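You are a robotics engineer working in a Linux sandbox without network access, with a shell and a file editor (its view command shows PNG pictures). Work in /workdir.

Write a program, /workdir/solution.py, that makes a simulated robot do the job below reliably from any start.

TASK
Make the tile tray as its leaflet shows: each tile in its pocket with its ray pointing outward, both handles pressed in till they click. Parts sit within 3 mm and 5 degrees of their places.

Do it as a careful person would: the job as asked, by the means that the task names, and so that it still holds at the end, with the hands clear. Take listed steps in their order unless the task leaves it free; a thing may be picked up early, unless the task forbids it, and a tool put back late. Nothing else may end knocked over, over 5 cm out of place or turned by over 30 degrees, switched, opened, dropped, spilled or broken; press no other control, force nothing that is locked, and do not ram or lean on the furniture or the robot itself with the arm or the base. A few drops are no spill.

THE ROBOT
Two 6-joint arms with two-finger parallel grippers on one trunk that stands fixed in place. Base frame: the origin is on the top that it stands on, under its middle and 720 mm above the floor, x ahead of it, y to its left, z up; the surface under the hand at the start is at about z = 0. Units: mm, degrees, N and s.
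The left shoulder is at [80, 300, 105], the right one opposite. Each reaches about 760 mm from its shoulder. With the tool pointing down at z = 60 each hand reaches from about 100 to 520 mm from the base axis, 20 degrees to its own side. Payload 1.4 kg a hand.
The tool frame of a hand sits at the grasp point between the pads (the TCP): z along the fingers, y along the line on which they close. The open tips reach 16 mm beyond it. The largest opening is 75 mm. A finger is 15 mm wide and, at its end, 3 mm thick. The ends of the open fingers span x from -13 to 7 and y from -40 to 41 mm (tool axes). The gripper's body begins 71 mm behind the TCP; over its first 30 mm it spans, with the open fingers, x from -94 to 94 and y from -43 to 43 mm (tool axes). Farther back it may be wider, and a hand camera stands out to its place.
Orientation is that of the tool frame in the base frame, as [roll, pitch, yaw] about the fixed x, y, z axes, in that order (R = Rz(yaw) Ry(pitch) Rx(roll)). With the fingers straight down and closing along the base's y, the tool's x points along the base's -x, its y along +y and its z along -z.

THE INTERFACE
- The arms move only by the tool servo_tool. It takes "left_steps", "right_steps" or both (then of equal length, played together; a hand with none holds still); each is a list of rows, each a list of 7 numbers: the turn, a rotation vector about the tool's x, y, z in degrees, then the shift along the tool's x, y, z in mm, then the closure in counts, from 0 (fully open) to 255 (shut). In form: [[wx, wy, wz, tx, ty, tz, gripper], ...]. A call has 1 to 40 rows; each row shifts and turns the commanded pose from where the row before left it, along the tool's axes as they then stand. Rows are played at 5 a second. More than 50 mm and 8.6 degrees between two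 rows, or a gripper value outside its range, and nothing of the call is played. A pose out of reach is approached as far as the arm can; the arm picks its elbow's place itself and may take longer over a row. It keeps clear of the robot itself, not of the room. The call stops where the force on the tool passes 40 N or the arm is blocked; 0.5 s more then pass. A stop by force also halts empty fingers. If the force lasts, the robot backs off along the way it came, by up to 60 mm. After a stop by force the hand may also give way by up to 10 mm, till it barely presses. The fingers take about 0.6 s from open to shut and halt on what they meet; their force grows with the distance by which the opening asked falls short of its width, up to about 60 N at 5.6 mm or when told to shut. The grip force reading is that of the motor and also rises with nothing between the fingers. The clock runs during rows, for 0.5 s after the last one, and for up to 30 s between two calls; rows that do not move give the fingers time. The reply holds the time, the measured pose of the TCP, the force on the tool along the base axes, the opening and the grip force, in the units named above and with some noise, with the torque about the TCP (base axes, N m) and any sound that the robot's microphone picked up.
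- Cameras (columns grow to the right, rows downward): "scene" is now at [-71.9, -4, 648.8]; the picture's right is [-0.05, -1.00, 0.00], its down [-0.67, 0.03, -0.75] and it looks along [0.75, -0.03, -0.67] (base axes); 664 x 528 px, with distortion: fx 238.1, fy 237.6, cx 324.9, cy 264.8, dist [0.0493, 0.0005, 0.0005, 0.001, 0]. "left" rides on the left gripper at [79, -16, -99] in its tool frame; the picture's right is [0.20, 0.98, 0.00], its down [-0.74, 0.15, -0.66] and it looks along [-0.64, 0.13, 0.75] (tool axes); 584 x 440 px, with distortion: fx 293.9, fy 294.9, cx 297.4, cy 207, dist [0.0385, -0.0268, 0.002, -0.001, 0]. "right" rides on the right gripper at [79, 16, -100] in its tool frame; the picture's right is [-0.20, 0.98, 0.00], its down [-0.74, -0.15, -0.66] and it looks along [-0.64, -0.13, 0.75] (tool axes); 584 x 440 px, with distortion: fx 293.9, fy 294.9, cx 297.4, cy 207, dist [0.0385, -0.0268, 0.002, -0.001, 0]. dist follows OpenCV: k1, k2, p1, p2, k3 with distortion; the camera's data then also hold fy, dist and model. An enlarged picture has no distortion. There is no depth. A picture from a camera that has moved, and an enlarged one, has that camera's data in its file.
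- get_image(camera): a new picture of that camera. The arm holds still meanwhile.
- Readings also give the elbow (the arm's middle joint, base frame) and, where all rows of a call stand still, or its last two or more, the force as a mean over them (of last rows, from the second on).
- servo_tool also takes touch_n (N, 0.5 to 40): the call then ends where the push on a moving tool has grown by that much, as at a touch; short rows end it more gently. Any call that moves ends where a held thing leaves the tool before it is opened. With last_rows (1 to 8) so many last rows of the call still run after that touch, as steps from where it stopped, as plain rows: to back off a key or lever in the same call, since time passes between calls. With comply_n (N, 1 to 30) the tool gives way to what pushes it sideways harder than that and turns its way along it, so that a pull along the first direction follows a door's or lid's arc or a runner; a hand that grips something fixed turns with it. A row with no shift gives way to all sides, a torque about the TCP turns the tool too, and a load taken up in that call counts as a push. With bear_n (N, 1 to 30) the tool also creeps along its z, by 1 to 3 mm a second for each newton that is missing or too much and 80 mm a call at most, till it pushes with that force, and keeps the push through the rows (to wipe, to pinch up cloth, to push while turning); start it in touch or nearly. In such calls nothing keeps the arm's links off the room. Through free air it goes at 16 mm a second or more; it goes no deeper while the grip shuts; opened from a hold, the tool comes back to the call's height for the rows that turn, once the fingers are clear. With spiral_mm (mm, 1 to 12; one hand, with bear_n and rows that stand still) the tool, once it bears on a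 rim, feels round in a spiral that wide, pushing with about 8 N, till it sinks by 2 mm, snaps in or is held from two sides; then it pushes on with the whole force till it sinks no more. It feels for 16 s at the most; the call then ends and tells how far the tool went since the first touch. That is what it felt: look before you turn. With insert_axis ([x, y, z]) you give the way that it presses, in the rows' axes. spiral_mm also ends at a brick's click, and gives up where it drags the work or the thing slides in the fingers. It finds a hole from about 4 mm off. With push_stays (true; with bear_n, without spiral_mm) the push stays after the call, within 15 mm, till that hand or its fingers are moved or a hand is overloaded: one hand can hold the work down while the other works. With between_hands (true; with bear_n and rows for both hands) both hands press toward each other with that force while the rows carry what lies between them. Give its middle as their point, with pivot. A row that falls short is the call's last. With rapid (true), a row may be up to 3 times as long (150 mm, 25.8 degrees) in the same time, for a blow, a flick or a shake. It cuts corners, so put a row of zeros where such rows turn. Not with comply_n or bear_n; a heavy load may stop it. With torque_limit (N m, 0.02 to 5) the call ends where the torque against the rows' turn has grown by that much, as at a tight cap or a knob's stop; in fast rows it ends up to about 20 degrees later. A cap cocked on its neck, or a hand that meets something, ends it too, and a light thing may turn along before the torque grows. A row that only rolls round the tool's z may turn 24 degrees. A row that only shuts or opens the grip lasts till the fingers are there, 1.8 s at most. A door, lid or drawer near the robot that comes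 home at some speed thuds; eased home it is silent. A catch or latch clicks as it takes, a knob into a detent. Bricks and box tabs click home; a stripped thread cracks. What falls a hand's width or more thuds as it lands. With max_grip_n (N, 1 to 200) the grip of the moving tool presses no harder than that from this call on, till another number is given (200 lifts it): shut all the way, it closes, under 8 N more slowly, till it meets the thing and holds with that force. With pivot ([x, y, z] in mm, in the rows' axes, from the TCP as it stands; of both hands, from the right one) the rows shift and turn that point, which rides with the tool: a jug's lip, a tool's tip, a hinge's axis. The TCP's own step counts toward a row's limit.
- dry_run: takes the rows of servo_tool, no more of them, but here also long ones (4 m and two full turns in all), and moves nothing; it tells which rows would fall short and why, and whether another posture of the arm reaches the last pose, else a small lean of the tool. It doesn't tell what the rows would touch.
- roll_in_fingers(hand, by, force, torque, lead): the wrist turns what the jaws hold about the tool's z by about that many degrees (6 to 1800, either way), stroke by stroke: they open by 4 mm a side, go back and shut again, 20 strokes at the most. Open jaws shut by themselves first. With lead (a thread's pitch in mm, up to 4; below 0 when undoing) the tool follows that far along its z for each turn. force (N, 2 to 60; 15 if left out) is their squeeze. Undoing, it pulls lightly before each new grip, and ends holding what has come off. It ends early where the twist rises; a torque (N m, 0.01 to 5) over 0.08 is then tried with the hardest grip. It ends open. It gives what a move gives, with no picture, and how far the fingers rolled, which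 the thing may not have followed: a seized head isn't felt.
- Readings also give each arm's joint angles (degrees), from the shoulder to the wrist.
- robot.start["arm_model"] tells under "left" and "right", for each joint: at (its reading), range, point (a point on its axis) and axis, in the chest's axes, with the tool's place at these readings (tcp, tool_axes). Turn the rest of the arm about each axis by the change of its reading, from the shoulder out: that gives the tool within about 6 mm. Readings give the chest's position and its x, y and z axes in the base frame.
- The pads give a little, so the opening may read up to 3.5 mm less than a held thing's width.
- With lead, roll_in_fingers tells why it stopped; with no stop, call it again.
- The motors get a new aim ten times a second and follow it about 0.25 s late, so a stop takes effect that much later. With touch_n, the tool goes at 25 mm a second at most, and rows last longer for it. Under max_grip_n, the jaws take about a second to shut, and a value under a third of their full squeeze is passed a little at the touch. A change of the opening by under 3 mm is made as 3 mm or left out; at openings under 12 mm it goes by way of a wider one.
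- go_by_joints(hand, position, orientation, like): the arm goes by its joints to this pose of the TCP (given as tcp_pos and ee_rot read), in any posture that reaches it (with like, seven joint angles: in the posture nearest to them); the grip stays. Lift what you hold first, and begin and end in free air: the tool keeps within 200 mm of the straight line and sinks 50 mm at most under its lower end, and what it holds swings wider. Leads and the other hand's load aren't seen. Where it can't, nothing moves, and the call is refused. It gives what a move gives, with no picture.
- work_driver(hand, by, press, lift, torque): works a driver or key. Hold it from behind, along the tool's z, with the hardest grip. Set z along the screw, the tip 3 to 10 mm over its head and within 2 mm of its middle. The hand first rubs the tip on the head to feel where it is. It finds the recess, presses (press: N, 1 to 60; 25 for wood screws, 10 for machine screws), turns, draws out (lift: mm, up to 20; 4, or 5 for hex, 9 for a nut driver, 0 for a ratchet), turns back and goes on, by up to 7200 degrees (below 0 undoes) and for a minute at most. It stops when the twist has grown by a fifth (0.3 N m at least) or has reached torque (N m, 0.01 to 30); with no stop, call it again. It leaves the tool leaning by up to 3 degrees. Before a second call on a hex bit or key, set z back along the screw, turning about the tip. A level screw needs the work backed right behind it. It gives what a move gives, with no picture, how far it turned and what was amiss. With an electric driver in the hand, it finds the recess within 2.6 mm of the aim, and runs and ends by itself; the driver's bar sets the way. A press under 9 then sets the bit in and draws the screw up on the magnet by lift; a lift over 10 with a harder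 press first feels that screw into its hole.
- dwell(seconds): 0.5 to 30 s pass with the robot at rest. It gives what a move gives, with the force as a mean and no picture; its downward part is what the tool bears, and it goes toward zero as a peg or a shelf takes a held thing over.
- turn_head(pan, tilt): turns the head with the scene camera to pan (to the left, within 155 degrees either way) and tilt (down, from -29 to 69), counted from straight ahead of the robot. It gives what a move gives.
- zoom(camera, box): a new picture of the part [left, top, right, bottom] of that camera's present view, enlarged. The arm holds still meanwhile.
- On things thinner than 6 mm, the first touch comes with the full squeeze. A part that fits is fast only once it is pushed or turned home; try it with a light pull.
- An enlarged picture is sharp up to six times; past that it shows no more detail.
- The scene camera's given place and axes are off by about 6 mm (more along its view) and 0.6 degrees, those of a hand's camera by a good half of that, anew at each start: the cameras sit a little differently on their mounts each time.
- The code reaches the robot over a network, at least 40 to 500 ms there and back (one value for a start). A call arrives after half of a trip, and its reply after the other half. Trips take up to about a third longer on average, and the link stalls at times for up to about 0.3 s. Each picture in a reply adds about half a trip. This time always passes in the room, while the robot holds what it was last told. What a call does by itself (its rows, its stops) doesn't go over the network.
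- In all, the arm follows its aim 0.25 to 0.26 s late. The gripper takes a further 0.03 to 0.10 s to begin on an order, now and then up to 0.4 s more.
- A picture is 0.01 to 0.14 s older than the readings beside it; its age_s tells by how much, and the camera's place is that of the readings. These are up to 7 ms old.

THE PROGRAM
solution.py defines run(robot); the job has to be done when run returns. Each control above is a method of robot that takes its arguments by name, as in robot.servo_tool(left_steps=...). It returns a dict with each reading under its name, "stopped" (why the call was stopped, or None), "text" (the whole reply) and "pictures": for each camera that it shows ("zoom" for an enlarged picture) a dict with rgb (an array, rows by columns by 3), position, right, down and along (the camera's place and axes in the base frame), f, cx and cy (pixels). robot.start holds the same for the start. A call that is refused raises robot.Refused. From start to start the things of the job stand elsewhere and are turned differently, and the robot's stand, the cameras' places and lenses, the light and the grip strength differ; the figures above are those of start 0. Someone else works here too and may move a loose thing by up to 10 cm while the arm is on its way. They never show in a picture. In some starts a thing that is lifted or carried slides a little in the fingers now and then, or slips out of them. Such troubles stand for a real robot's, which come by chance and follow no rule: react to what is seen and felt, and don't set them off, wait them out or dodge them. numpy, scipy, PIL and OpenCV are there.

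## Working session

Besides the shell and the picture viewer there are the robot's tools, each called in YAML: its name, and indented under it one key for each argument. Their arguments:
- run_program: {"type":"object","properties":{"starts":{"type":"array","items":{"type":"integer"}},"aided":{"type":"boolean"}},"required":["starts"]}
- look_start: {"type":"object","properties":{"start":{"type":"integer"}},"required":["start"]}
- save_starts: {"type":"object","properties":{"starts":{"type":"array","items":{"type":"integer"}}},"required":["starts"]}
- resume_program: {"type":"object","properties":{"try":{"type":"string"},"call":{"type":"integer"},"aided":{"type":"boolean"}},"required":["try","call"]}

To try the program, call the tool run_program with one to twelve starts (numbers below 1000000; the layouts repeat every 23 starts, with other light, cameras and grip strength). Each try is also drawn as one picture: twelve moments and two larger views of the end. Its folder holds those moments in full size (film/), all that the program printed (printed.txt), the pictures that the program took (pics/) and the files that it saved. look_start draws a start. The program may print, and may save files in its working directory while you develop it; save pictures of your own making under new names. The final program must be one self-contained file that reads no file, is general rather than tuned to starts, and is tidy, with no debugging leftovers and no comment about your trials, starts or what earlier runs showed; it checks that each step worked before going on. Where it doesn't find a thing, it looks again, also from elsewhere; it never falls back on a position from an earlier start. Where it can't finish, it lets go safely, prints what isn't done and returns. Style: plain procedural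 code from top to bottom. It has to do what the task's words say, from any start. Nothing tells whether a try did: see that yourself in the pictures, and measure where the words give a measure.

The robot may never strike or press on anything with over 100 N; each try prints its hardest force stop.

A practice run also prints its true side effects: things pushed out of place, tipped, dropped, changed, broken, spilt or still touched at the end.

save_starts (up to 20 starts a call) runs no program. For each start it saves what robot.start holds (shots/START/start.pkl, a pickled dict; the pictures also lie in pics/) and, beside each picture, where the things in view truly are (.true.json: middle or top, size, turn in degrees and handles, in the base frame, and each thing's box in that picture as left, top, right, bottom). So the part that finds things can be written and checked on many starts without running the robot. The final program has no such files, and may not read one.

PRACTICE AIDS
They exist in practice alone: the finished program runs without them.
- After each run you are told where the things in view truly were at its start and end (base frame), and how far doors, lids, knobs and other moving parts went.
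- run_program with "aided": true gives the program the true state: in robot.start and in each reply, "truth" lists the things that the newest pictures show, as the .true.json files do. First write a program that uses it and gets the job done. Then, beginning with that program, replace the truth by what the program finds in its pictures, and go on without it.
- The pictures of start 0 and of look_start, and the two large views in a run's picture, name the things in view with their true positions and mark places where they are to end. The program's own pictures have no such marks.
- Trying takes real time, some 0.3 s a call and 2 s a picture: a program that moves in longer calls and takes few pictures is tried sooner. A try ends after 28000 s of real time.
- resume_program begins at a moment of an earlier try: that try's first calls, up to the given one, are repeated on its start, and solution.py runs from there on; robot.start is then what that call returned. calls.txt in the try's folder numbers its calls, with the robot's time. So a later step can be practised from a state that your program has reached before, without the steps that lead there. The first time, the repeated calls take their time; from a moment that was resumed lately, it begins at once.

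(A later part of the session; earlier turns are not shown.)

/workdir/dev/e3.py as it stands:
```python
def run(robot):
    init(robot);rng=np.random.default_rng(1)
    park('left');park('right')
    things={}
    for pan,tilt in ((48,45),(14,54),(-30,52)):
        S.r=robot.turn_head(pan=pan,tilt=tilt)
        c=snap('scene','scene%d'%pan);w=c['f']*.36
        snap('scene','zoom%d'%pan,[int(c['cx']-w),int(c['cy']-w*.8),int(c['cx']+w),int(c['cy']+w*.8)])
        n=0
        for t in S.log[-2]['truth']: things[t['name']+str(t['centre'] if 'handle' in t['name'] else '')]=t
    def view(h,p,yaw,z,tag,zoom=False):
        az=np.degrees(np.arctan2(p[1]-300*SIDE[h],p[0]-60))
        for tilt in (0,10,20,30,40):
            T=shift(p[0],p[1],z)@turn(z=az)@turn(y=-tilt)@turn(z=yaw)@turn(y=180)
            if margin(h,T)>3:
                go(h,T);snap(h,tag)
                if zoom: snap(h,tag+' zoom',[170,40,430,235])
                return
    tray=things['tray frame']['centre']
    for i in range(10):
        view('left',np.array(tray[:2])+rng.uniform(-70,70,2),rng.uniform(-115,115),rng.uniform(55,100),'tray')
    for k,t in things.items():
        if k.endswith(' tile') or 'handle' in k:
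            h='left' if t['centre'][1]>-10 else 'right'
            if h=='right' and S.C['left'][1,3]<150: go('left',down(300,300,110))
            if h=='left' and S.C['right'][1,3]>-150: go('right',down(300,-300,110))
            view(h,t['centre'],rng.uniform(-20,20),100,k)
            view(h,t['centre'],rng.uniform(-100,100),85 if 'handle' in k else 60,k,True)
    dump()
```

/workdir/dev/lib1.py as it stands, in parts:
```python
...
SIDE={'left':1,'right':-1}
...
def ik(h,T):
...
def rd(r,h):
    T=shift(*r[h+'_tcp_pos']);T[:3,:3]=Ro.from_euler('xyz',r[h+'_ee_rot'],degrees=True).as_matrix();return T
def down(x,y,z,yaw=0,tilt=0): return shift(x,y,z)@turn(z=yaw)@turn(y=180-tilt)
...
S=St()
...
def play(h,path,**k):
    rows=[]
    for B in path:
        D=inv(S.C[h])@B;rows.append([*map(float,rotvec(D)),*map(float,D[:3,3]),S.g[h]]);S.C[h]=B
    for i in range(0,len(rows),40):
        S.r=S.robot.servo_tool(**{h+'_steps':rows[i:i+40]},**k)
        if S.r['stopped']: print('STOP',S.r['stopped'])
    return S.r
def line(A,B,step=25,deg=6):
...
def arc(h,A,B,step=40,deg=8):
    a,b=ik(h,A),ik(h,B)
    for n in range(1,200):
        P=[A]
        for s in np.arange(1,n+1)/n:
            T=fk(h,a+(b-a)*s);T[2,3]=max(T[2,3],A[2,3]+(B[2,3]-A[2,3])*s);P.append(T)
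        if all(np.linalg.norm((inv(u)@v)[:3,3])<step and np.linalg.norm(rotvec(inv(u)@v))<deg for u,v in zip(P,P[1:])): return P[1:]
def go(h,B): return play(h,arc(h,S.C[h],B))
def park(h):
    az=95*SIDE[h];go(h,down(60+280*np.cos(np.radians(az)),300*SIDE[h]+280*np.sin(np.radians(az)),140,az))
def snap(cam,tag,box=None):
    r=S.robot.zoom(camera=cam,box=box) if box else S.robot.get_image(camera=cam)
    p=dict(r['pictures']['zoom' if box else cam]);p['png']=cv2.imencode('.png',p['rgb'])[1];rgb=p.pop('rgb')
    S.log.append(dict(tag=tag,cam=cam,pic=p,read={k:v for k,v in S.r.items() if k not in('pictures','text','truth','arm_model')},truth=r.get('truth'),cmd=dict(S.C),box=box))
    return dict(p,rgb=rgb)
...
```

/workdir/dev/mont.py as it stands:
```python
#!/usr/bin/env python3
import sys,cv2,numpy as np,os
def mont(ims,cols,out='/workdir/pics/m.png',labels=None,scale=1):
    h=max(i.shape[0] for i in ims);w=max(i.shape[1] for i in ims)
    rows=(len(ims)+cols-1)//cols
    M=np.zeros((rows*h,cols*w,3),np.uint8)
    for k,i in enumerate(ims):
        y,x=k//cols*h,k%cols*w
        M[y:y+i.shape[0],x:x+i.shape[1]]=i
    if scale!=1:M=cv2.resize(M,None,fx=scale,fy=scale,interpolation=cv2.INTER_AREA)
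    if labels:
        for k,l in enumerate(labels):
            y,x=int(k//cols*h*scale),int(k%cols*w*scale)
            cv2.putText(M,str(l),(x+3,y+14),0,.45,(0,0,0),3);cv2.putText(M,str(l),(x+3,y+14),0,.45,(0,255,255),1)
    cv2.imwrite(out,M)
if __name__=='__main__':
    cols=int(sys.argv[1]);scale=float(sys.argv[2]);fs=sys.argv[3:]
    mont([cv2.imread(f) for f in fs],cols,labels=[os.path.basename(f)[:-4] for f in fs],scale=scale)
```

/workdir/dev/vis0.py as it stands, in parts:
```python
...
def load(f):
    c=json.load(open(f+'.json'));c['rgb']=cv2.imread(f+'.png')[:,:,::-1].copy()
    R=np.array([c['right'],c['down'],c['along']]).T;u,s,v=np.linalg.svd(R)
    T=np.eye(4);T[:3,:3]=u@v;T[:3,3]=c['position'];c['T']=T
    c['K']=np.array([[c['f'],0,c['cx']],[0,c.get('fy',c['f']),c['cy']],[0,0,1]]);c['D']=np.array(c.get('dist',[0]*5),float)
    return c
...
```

View /workdir/pics/m.png

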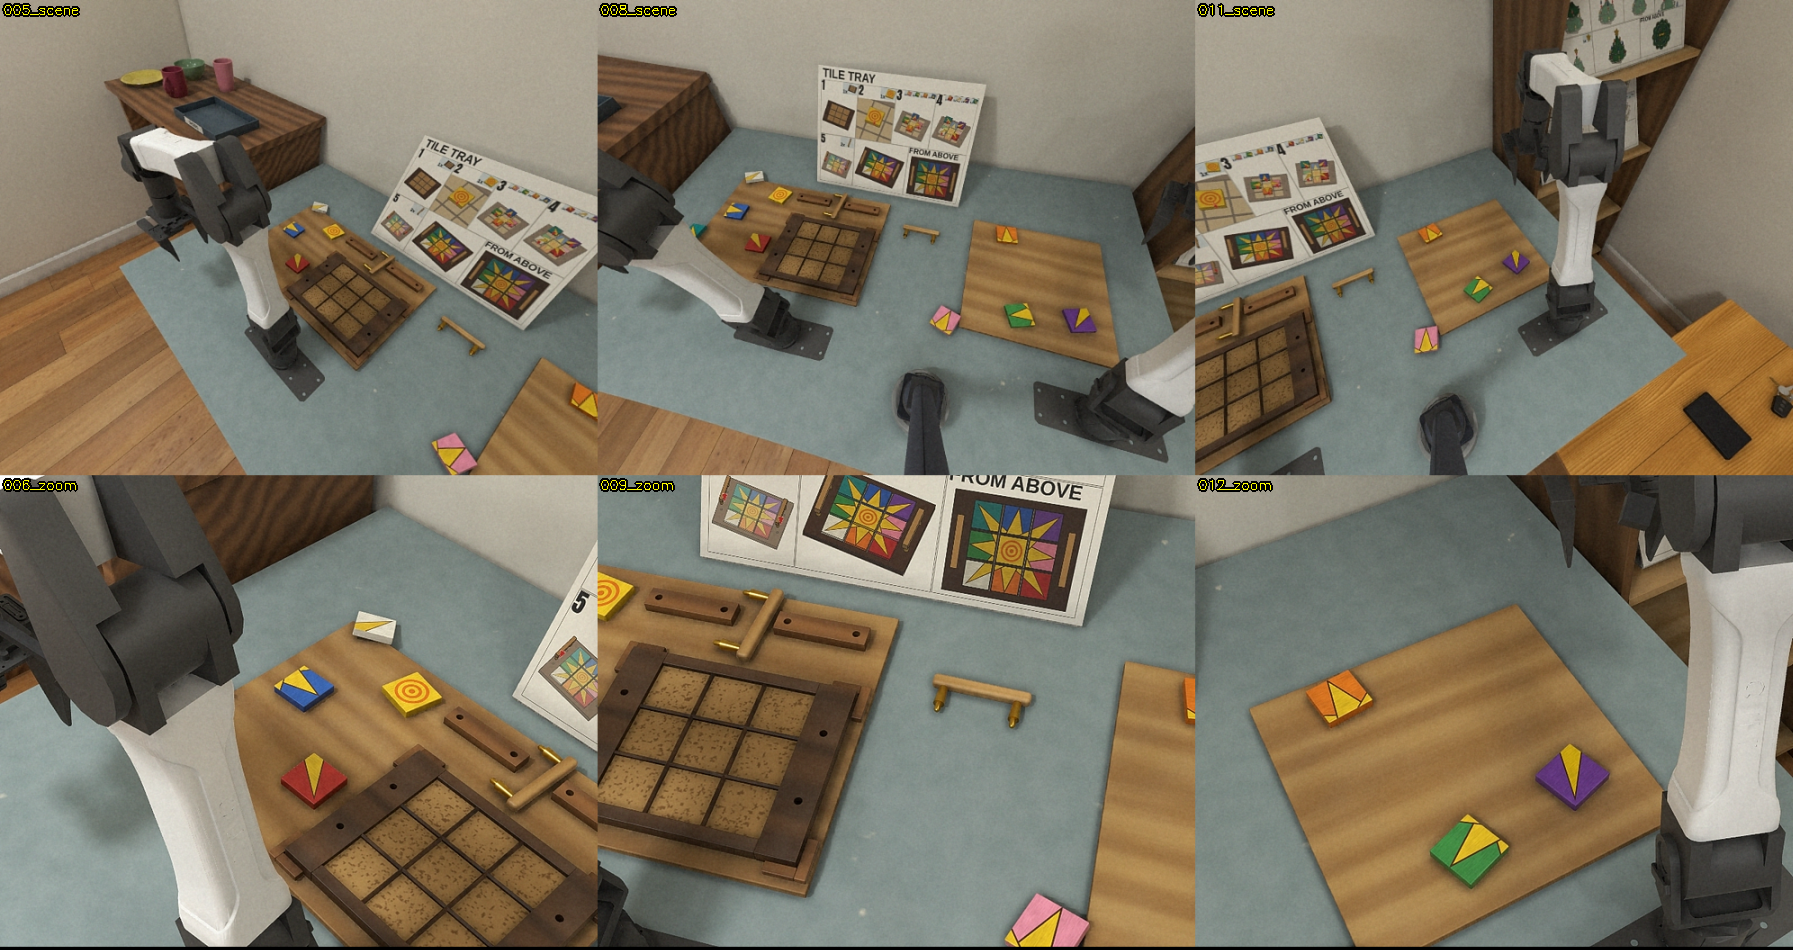

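```bash
cd /workdir/dev
python3 - <<'EOF'
s=open('lib1.py').read()
a=s.index('def park');b=s.index('def snap')
s=s[:a]+'''def polar(h,r,az,z=130): return down(60+r*np.cos(np.radians(az)),300*SIDE[h]+r*np.sin(np.radians(az)),z,az)
def park(h):
    az=ik(h,S.C[h])[0];to={'left':115,'right':-85}[h]
    play(h,arc(h,S.C[h],polar(h,210,az))+arc(h,polar(h,210,az),polar(h,210,to)))
    if h=='left': go(h,polar(h,340,to))
def unpark(h):
    az=ik(h,S.C[h])[0]
    play(h,arc(h,S.C[h],polar(h,210,az))+arc(h,polar(h,210,az),polar(h,210,0)))
'''+s[b:]
s=s.replace("if S.r['stopped']: print('STOP',S.r['stopped'])","if S.r['stopped']:\n            print('STOP',S.r['stopped']);S.C[h]=rd(S.r,h);break")
open('lib1.py','w').write(s)
s=open('e3.py').read()
s=s.replace("    things={}\n","    things={t['name']+str(t['centre'] if 'handle' in t['name'] else ''):t for t in robot.start['truth']}\n")
s=s.replace("((48,45),(14,54),(-30,52))","((42,47),(12,54),(-28,52))")
s=s.replace("    tray=things","    unpark('left');unpark('right')\n    tray=things").replace("range(10)","range(14)")
open('e3.py','w').write(s)
EOF
cat lib1.py e3.py > ../solution.py
```

```text
(no output)
```

run_program:
  starts: [0,1,2,4,7,8]
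  aided: true

```text
start 0: the program ran to its end; ended at 122 s after 98 calls; force stops 0; side effects: none; picture: runs/006_start0/film.png
truly, at the start (base frame, mm): teal tile middle [320.0, 428.0, 15.0], turned -151.0 degrees; blue tile middle [395.0, 450.0, 15.0], turned 15.0 degrees; purple tile middle [323.0, -307.0, 15.0], turned -133.0 degrees; green tile middle [295.0, -401.0, 15.0], turned 147.0 degrees; yellow tile middle [502.0, 333.0, 15.0], turned -9.0 degrees; pink tile middle [258.0, -225.0, 15.0], turned 65.0 degrees; white tile middle [499.0, 455.0, 15.0], turned -101.0 degrees; orange tile middle [464.0, -260.0, 15.0], turned 5.0 degrees; red tile middle [403.0, 365.0, 15.0], turned -117.0 degrees; tray handle middle [450.0, 109.0, 23.0], turned 178.0 degrees; tray handle middle [395.0, -163.0, 21.0], turned 96.0 degrees; tile work board middle [355.0, 245.0, 11.0], turned -90.0 degrees; tile parts board middle [375.0, -340.0, 5.0], turned -90.0 degrees; tray frame middle [310.0, 147.0, 17.0], turned -90.0 degrees; tile tray leaflet middle [644.0, -14.0, 133.0], turned -91.0 degrees
truly, at the end (base frame, mm): teal tile middle [320.0, 428.0, 15.0], turned -151.0 degrees; blue tile middle [395.0, 450.0, 15.0], turned 15.0 degrees; purple tile middle [323.0, -307.0, 15.0], turned -133.0 degrees; yellow tile middle [502.0, 333.0, 15.0], turned -9.0 degrees; pink tile middle [258.0, -225.0, 15.0], turned 65.0 degrees; orange tile middle [464.0, -260.0, 15.0], turned 5.0 degrees; red tile middle [403.0, 365.0, 15.0], turned -117.0 degrees; tray handle middle [450.0, 109.0, 23.0], turned 178.0 degrees; tray handle middle [395.0, -163.0, 21.0], turned 96.0 degrees; tile work board middle [355.0, 245.0, 11.0], turned -90.0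 degrees; tray frame middle [310.0, 147.0, 17.0], turned -90.0 degrees; tile parts board middle [375.0, -340.0, 5.0], turned -90.0 degrees; tile tray leaflet middle [644.0, -14.0, 133.0], turned -91.0 degrees

start 1: the program ran to its end; ended at 125 s after 97 calls; force stops 0; side effects: none; picture: runs/006_start1/film.png
truly, at the start (base frame, mm): teal tile middle [463.0, 465.0, 15.0], turned 99.0 degrees; purple tile middle [281.0, -464.0, 15.0], turned -105.0 degrees; green tile middle [366.0, -292.0, 15.0], turned 86.0 degrees; yellow tile middle [386.0, 480.0, 12.0], turned -178.0 degrees; pink tile middle [240.0, -182.0, 5.0], turned 172.0 degrees; white tile middle [466.0, 376.0, 15.0], turned -106.0 degrees; orange tile middle [371.0, -420.0, 15.0], turned 164.0 degrees; red tile middle [344.0, 319.0, 15.0], turned -14.0 degrees; tray handle middle [470.0, 230.0, 33.0], turned 0.0 degrees; tray handle middle [485.0, 46.0, 16.0], turned -27.0 degrees; tile work board middle [355.0, 245.0, 11.0], turned -90.0 degrees; tile parts board middle [391.0, -385.0, 5.0], turned -89.0 degrees; tray frame middle [310.0, 147.0, 17.0], turned -90.0 degrees; tile tray leaflet middle [640.0, 10.0, 133.0], turned -90.0 degrees
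truly, at the end (base frame, mm): teal tile middle [463.0, 465.0, 15.0], turned 99.0 degrees; blue tile middle [243.0, 473.0, 14.0], turned -161.0 degrees; purple tile middle [281.0, -464.0, 15.0], turned -105.0 degrees; green tile middle [366.0, -292.0, 15.0], turned 86.0 degrees; yellow tile middle [386.0, 480.0, 12.0], turned -178.0 degrees; pink tile middle [240.0, -182.0, 5.0], turned 172.0 degrees; white tile middle [466.0, 376.0, 15.0], turned -106.0 degrees; orange tile middle [371.0, -420.0, 15.0], turned 164.0 degrees; red tile middle [344.0, 319.0, 15.0], turned -14.0 degrees; tray handle middle [470.0, 230.0, 33.0], turned 0.0 degrees; tray handle middle [485.0, 46.0, 16.0], turned -27.0 degrees; tile parts board middle [391.0, -385.0, 5.0], turned -89.0 degrees; tile work board middle [355.0, 245.0, 11.0], turned -90.0 degrees; tray frame middle [310.0, 147.0, 17.0], turned -90.0 degrees

start 2: the program ran to its end; ended at 134 s after 97 calls; force stops 0; side effects: none; picture: runs/006_start2/film.png
truly, at the start (base frame, mm): teal tile middle [262.0, 405.0, 15.0], turned 94.0 degrees; blue tile middle [411.0, 438.0, 15.0], turned -58.0 degrees; purple tile middle [457.0, -236.0, 15.0], turned 118.0 degrees; green tile middle [266.0, -403.0, 15.0], turned 178.0 degrees; yellow tile middle [462.0, 339.0, 15.0], turned -84.0 degrees; pink tile middle [269.0, -197.0, 15.0], turned -85.0 degrees; white tile middle [498.0, 452.0, 15.0], turned 74.0 degrees; orange tile middle [366.0, -352.0, 15.0], turned 144.0 degrees; red tile middle [286.0, 480.0, 12.0], turned 91.0 degrees; tray handle middle [470.0, 230.0, 33.0], turned 0.0 degrees; tray handle middle [379.0, -174.0, 13.0], turned 90.0 degrees; tile parts board middle [363.0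, -340.0, 5.0], turned -90.0 degrees; tile work board middle [355.0, 245.0, 11.0], turned -90.0 degrees; tray frame middle [310.0, 147.0, 17.0], turned -90.0 degrees; tile tray leaflet middle [640.0, 10.0, 133.0], turned -90.0 degrees
truly, at the end (base frame, mm): blue tile middle [411.0, 438.0, 15.0], turned -58.0 degrees; purple tile middle [457.0, -236.0, 15.0], turned 118.0 degrees; yellow tile middle [462.0, 339.0, 15.0], turned -84.0 degrees; pink tile middle [269.0, -197.0, 15.0], turned -85.0 degrees; orange tile middle [366.0, -352.0, 15.0], turned 144.0 degrees; tray handle middle [470.0, 230.0, 33.0], turned 0.0 degrees; tray handle middle [379.0, -174.0, 13.0], turned 90.0 degrees; tile work board middle [355.0, 245.0, 11.0], turned -90.0 degrees; tile parts board middle [363.0, -340.0, 5.0], turned -90.0 degrees; tray frame middle [310.0, 147.0, 17.0], turned -90.0 degrees; tile tray leaflet middle [640.0, 10.0, 133.0], turned -90.0 degrees

start 4: the program ran to its end; ended at 137 s after 97 calls; force stops 0; side effects: none; picture: runs/006_start4/film.png
truly, at the start (base frame, mm): teal tile middle [224.0, 582.0, 12.0], turned 5.0 degrees; blue tile middle [384.0, 579.0, 13.0], turned -154.0 degrees; purple tile middle [463.0, -233.0, 15.0], turned -171.0 degrees; green tile middle [284.0, -245.0, 15.0], turned 143.0 degrees; yellow tile middle [516.0, 513.0, 13.0], turned -104.0 degrees; pink tile middle [390.0, -160.0, 15.0], turned 60.0 degrees; white tile middle [365.0, 445.0, 15.0], turned 3.0 degrees; orange tile middle [461.0, -153.0, 15.0], turned 82.0 degrees; red tile middle [276.0, 430.0, 15.0], turned -18.0 degrees; tray handle middle [452.0, 191.0, 23.0], turned -125.0 degrees; tray handle middle [399.0, 26.0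, 6.0], turned -148.0 degrees; tile parts board middle [343.0, -253.0, 5.0], turned -100.0 degrees; tile work board middle [355.0, 345.0, 11.0], turned -90.0 degrees; tray frame middle [310.0, 247.0, 17.0], turned -90.0 degrees; order tray middle [430.0, 980.0, 195.0], turned -90.0 degrees
truly, at the end (base frame, mm): blue tile middle [384.0, 579.0, 13.0], turned -154.0 degrees; purple tile middle [463.0, -233.0, 15.0], turned -171.0 degrees; green tile middle [284.0, -245.0, 15.0], turned 143.0 degrees; yellow tile middle [516.0, 513.0, 13.0], turned -104.0 degrees; pink tile middle [361.0, -252.0, 15.0], turned 61.0 degrees; white tile middle [365.0, 445.0, 15.0], turned 3.0 degrees; orange tile middle [461.0, -153.0, 15.0], turned 82.0 degrees; red tile middle [276.0, 430.0, 15.0], turned -18.0 degrees; tray handle middle [452.0, 191.0, 23.0], turned -125.0 degrees; tray handle middle [399.0, 26.0, 6.0], turned -148.0 degrees; tile parts board middle [343.0, -253.0, 5.0], turned -100.0 degrees; tile tray leaflet middle [647.0, 97.0, 133.0], turned -90.0 degrees; tray frame middle [310.0, 247.0, 17.0], turned -90.0 degrees; tile work board middle [355.0, 345.0, 11.0], turned -90.0 degrees

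start 7: the program ran to its end; ended at 122 s after 98 calls; force stops 0; side effects: none; picture: runs/006_start7/film.png
truly, at the start (base frame, mm): teal tile middle [299.0, 563.0, 15.0], turned 113.0 degrees; blue tile middle [423.0, 567.0, 15.0], turned -145.0 degrees; purple tile middle [308.0, -160.0, 15.0], turned 106.0 degrees; green tile middle [265.0, -295.0, 15.0], turned -50.0 degrees; yellow tile middle [451.0, 417.0, 15.0], turned -114.0 degrees; pink tile middle [499.0, -141.0, 15.0], turned 78.0 degrees; white tile middle [380.0, 430.0, 15.0], turned 92.0 degrees; orange tile middle [399.0, -282.0, 15.0], turned 172.0 degrees; red tile middle [318.0, 404.0, 15.0], turned 91.0 degrees; tray handle middle [429.0, 203.0, 16.0], turned 175.0 degrees; tray handle middle [441.0, 19.0, 6.0], turned -60.0 degrees; tile work board middle [355.0, 345.0, 11.0], turned -90.0 degrees; tile parts board middle [372.0, -240.0, 5.0], turned -89.0 degrees; tray frame middle [310.0, 247.0, 17.0], turned -90.0 degrees; tile tray leaflet middle [647.0, 116.0, 133.0], turned -90.0 degrees
truly, at the end (base frame, mm): blue tile middle [423.0, 567.0, 15.0], turned -145.0 degrees; purple tile middle [308.0, -160.0, 15.0], turned 106.0 degrees; green tile middle [265.0, -295.0, 15.0], turned -50.0 degrees; yellow tile middle [451.0, 417.0, 15.0], turned -114.0 degrees; pink tile middle [499.0, -141.0, 15.0], turned 78.0 degrees; white tile middle [380.0, 430.0, 15.0], turned 92.0 degrees; orange tile middle [399.0, -282.0, 15.0], turned 172.0 degrees; red tile middle [318.0, 404.0, 15.0], turned 91.0 degrees; tray handle middle [429.0, 203.0, 16.0], turned 175.0 degrees; tray handle middle [441.0, 19.0, 6.0], turned -60.0 degrees; tile parts board middle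 [372.0, -240.0, 5.0], turned -89.0 degrees; tile tray leaflet middle [647.0, 116.0, 133.0], turned -90.0 degrees; tray frame middle [310.0, 247.0, 17.0], turned -90.0 degrees; tile work board middle [355.0, 345.0, 11.0], turned -90.0 degrees

start 8: the program ran to its end; ended at 110 s after 98 calls; force stops 0; side effects: none; picture: runs/006_start8/film.png
truly, at the start (base frame, mm): teal tile middle [295.0, 515.0, 15.0], turned -94.0 degrees; blue tile middle [387.0, 533.0, 15.0], turned 96.0 degrees; purple tile middle [378.0, -311.0, 15.0], turned 158.0 degrees; green tile middle [324.0, -147.0, 15.0], turned -9.0 degrees; yellow tile middle [485.0, 523.0, 15.0], turned 20.0 degrees; pink tile middle [459.0, -156.0, 15.0], turned 116.0 degrees; white tile middle [345.0, 436.0, 15.0], turned 29.0 degrees; orange tile middle [477.0, -269.0, 15.0], turned 54.0 degrees; red tile middle [501.0, 443.0, 15.0], turned -51.0 degrees; tray handle middle [401.0, 50.0, 6.0], turned 129.0 degrees; tray handle middle [501.0, 407.0, 16.0], turned 66.0 degrees; tile parts board middle [375.0, -240.0, 5.0], turned -90.0 degrees; tile work board middle [355.0, 345.0, 11.0], turned -90.0 degrees; tray frame middle [310.0, 247.0, 17.0], turned -90.0 degrees
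truly, at the end (base frame, mm): teal tile middle [295.0, 515.0, 15.0], turned -94.0 degrees; blue tile middle [387.0, 533.0, 15.0], turned 96.0 degrees; purple tile middle [378.0, -311.0, 15.0], turned 158.0 degrees; green tile middle [324.0, -147.0, 15.0], turned -9.0 degrees; yellow tile middle [485.0, 523.0, 15.0], turned 20.0 degrees; pink tile middle [459.0, -156.0, 15.0], turned 116.0 degrees; white tile middle [345.0, 436.0, 15.0], turned 29.0 degrees; orange tile middle [477.0, -269.0, 15.0], turned 54.0 degrees; red tile middle [501.0, 443.0, 15.0], turned -51.0 degrees; tray handle middle [401.0, 50.0, 6.0], turned 129.0 degrees; tray handle middle [501.0, 407.0, 16.0], turned 66.0 degrees; tile parts board middle [375.0, -240.0, 5.0], turned -90.0 degrees; tile work board middle [355.0, 345.0, 11.0], turned -90.0 degrees; tray frame middle [310.0, 247.0, 17.0], turned -90.0 degrees; tile tray leaflet middle [640.0, 110.0, 133.0], turned -90.0 degrees
```

```bash
cd /workdir; ls runs
```

```text
002_start0
003_start0
004_start0
005_start0
005_start4
005_start6
005_start7
006_start0
006_start1
006_start2
006_start4
006_start7
006_start8
```

```bash
cd /workdir/dev; cat > data.py <<'EOF'
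import pickle,numpy as np,cv2,glob
from mont import mont
def log(run):
    L=pickle.load(open(f'/workdir/runs/{run}/log.pkl','rb'))
    for e in L:
        if 'pic' in e: e['pic']['rgb']=cv2.imdecode(e['pic']['png'],1)
    return L
RUNS=['006_start%d'%s for s in (0,1,2,4,7,8)]
EOF
python3 -c "
from data import *
ims=[];lab=[]
for r in RUNS[:4]:
    for e in log(r):
        if e['tag'].startswith('zoom'): ims.append(e['pic']['rgb'][:,:,::-1]);lab.append(r+e['tag'])
mont(ims,4,labels=lab,scale=.7)
ims=[];lab=[]
for r in RUNS:
    for e in log(r):
        if 'handle' in e['tag'] and e['box']: ims.append(e['pic']['rgb'][:,:,::-1]);lab.append(r+e['tag'][11:])
mont(ims,4,'/workdir/pics/m2.png',labels=lab,scale=.8)
"
```

```text
(no output)
```

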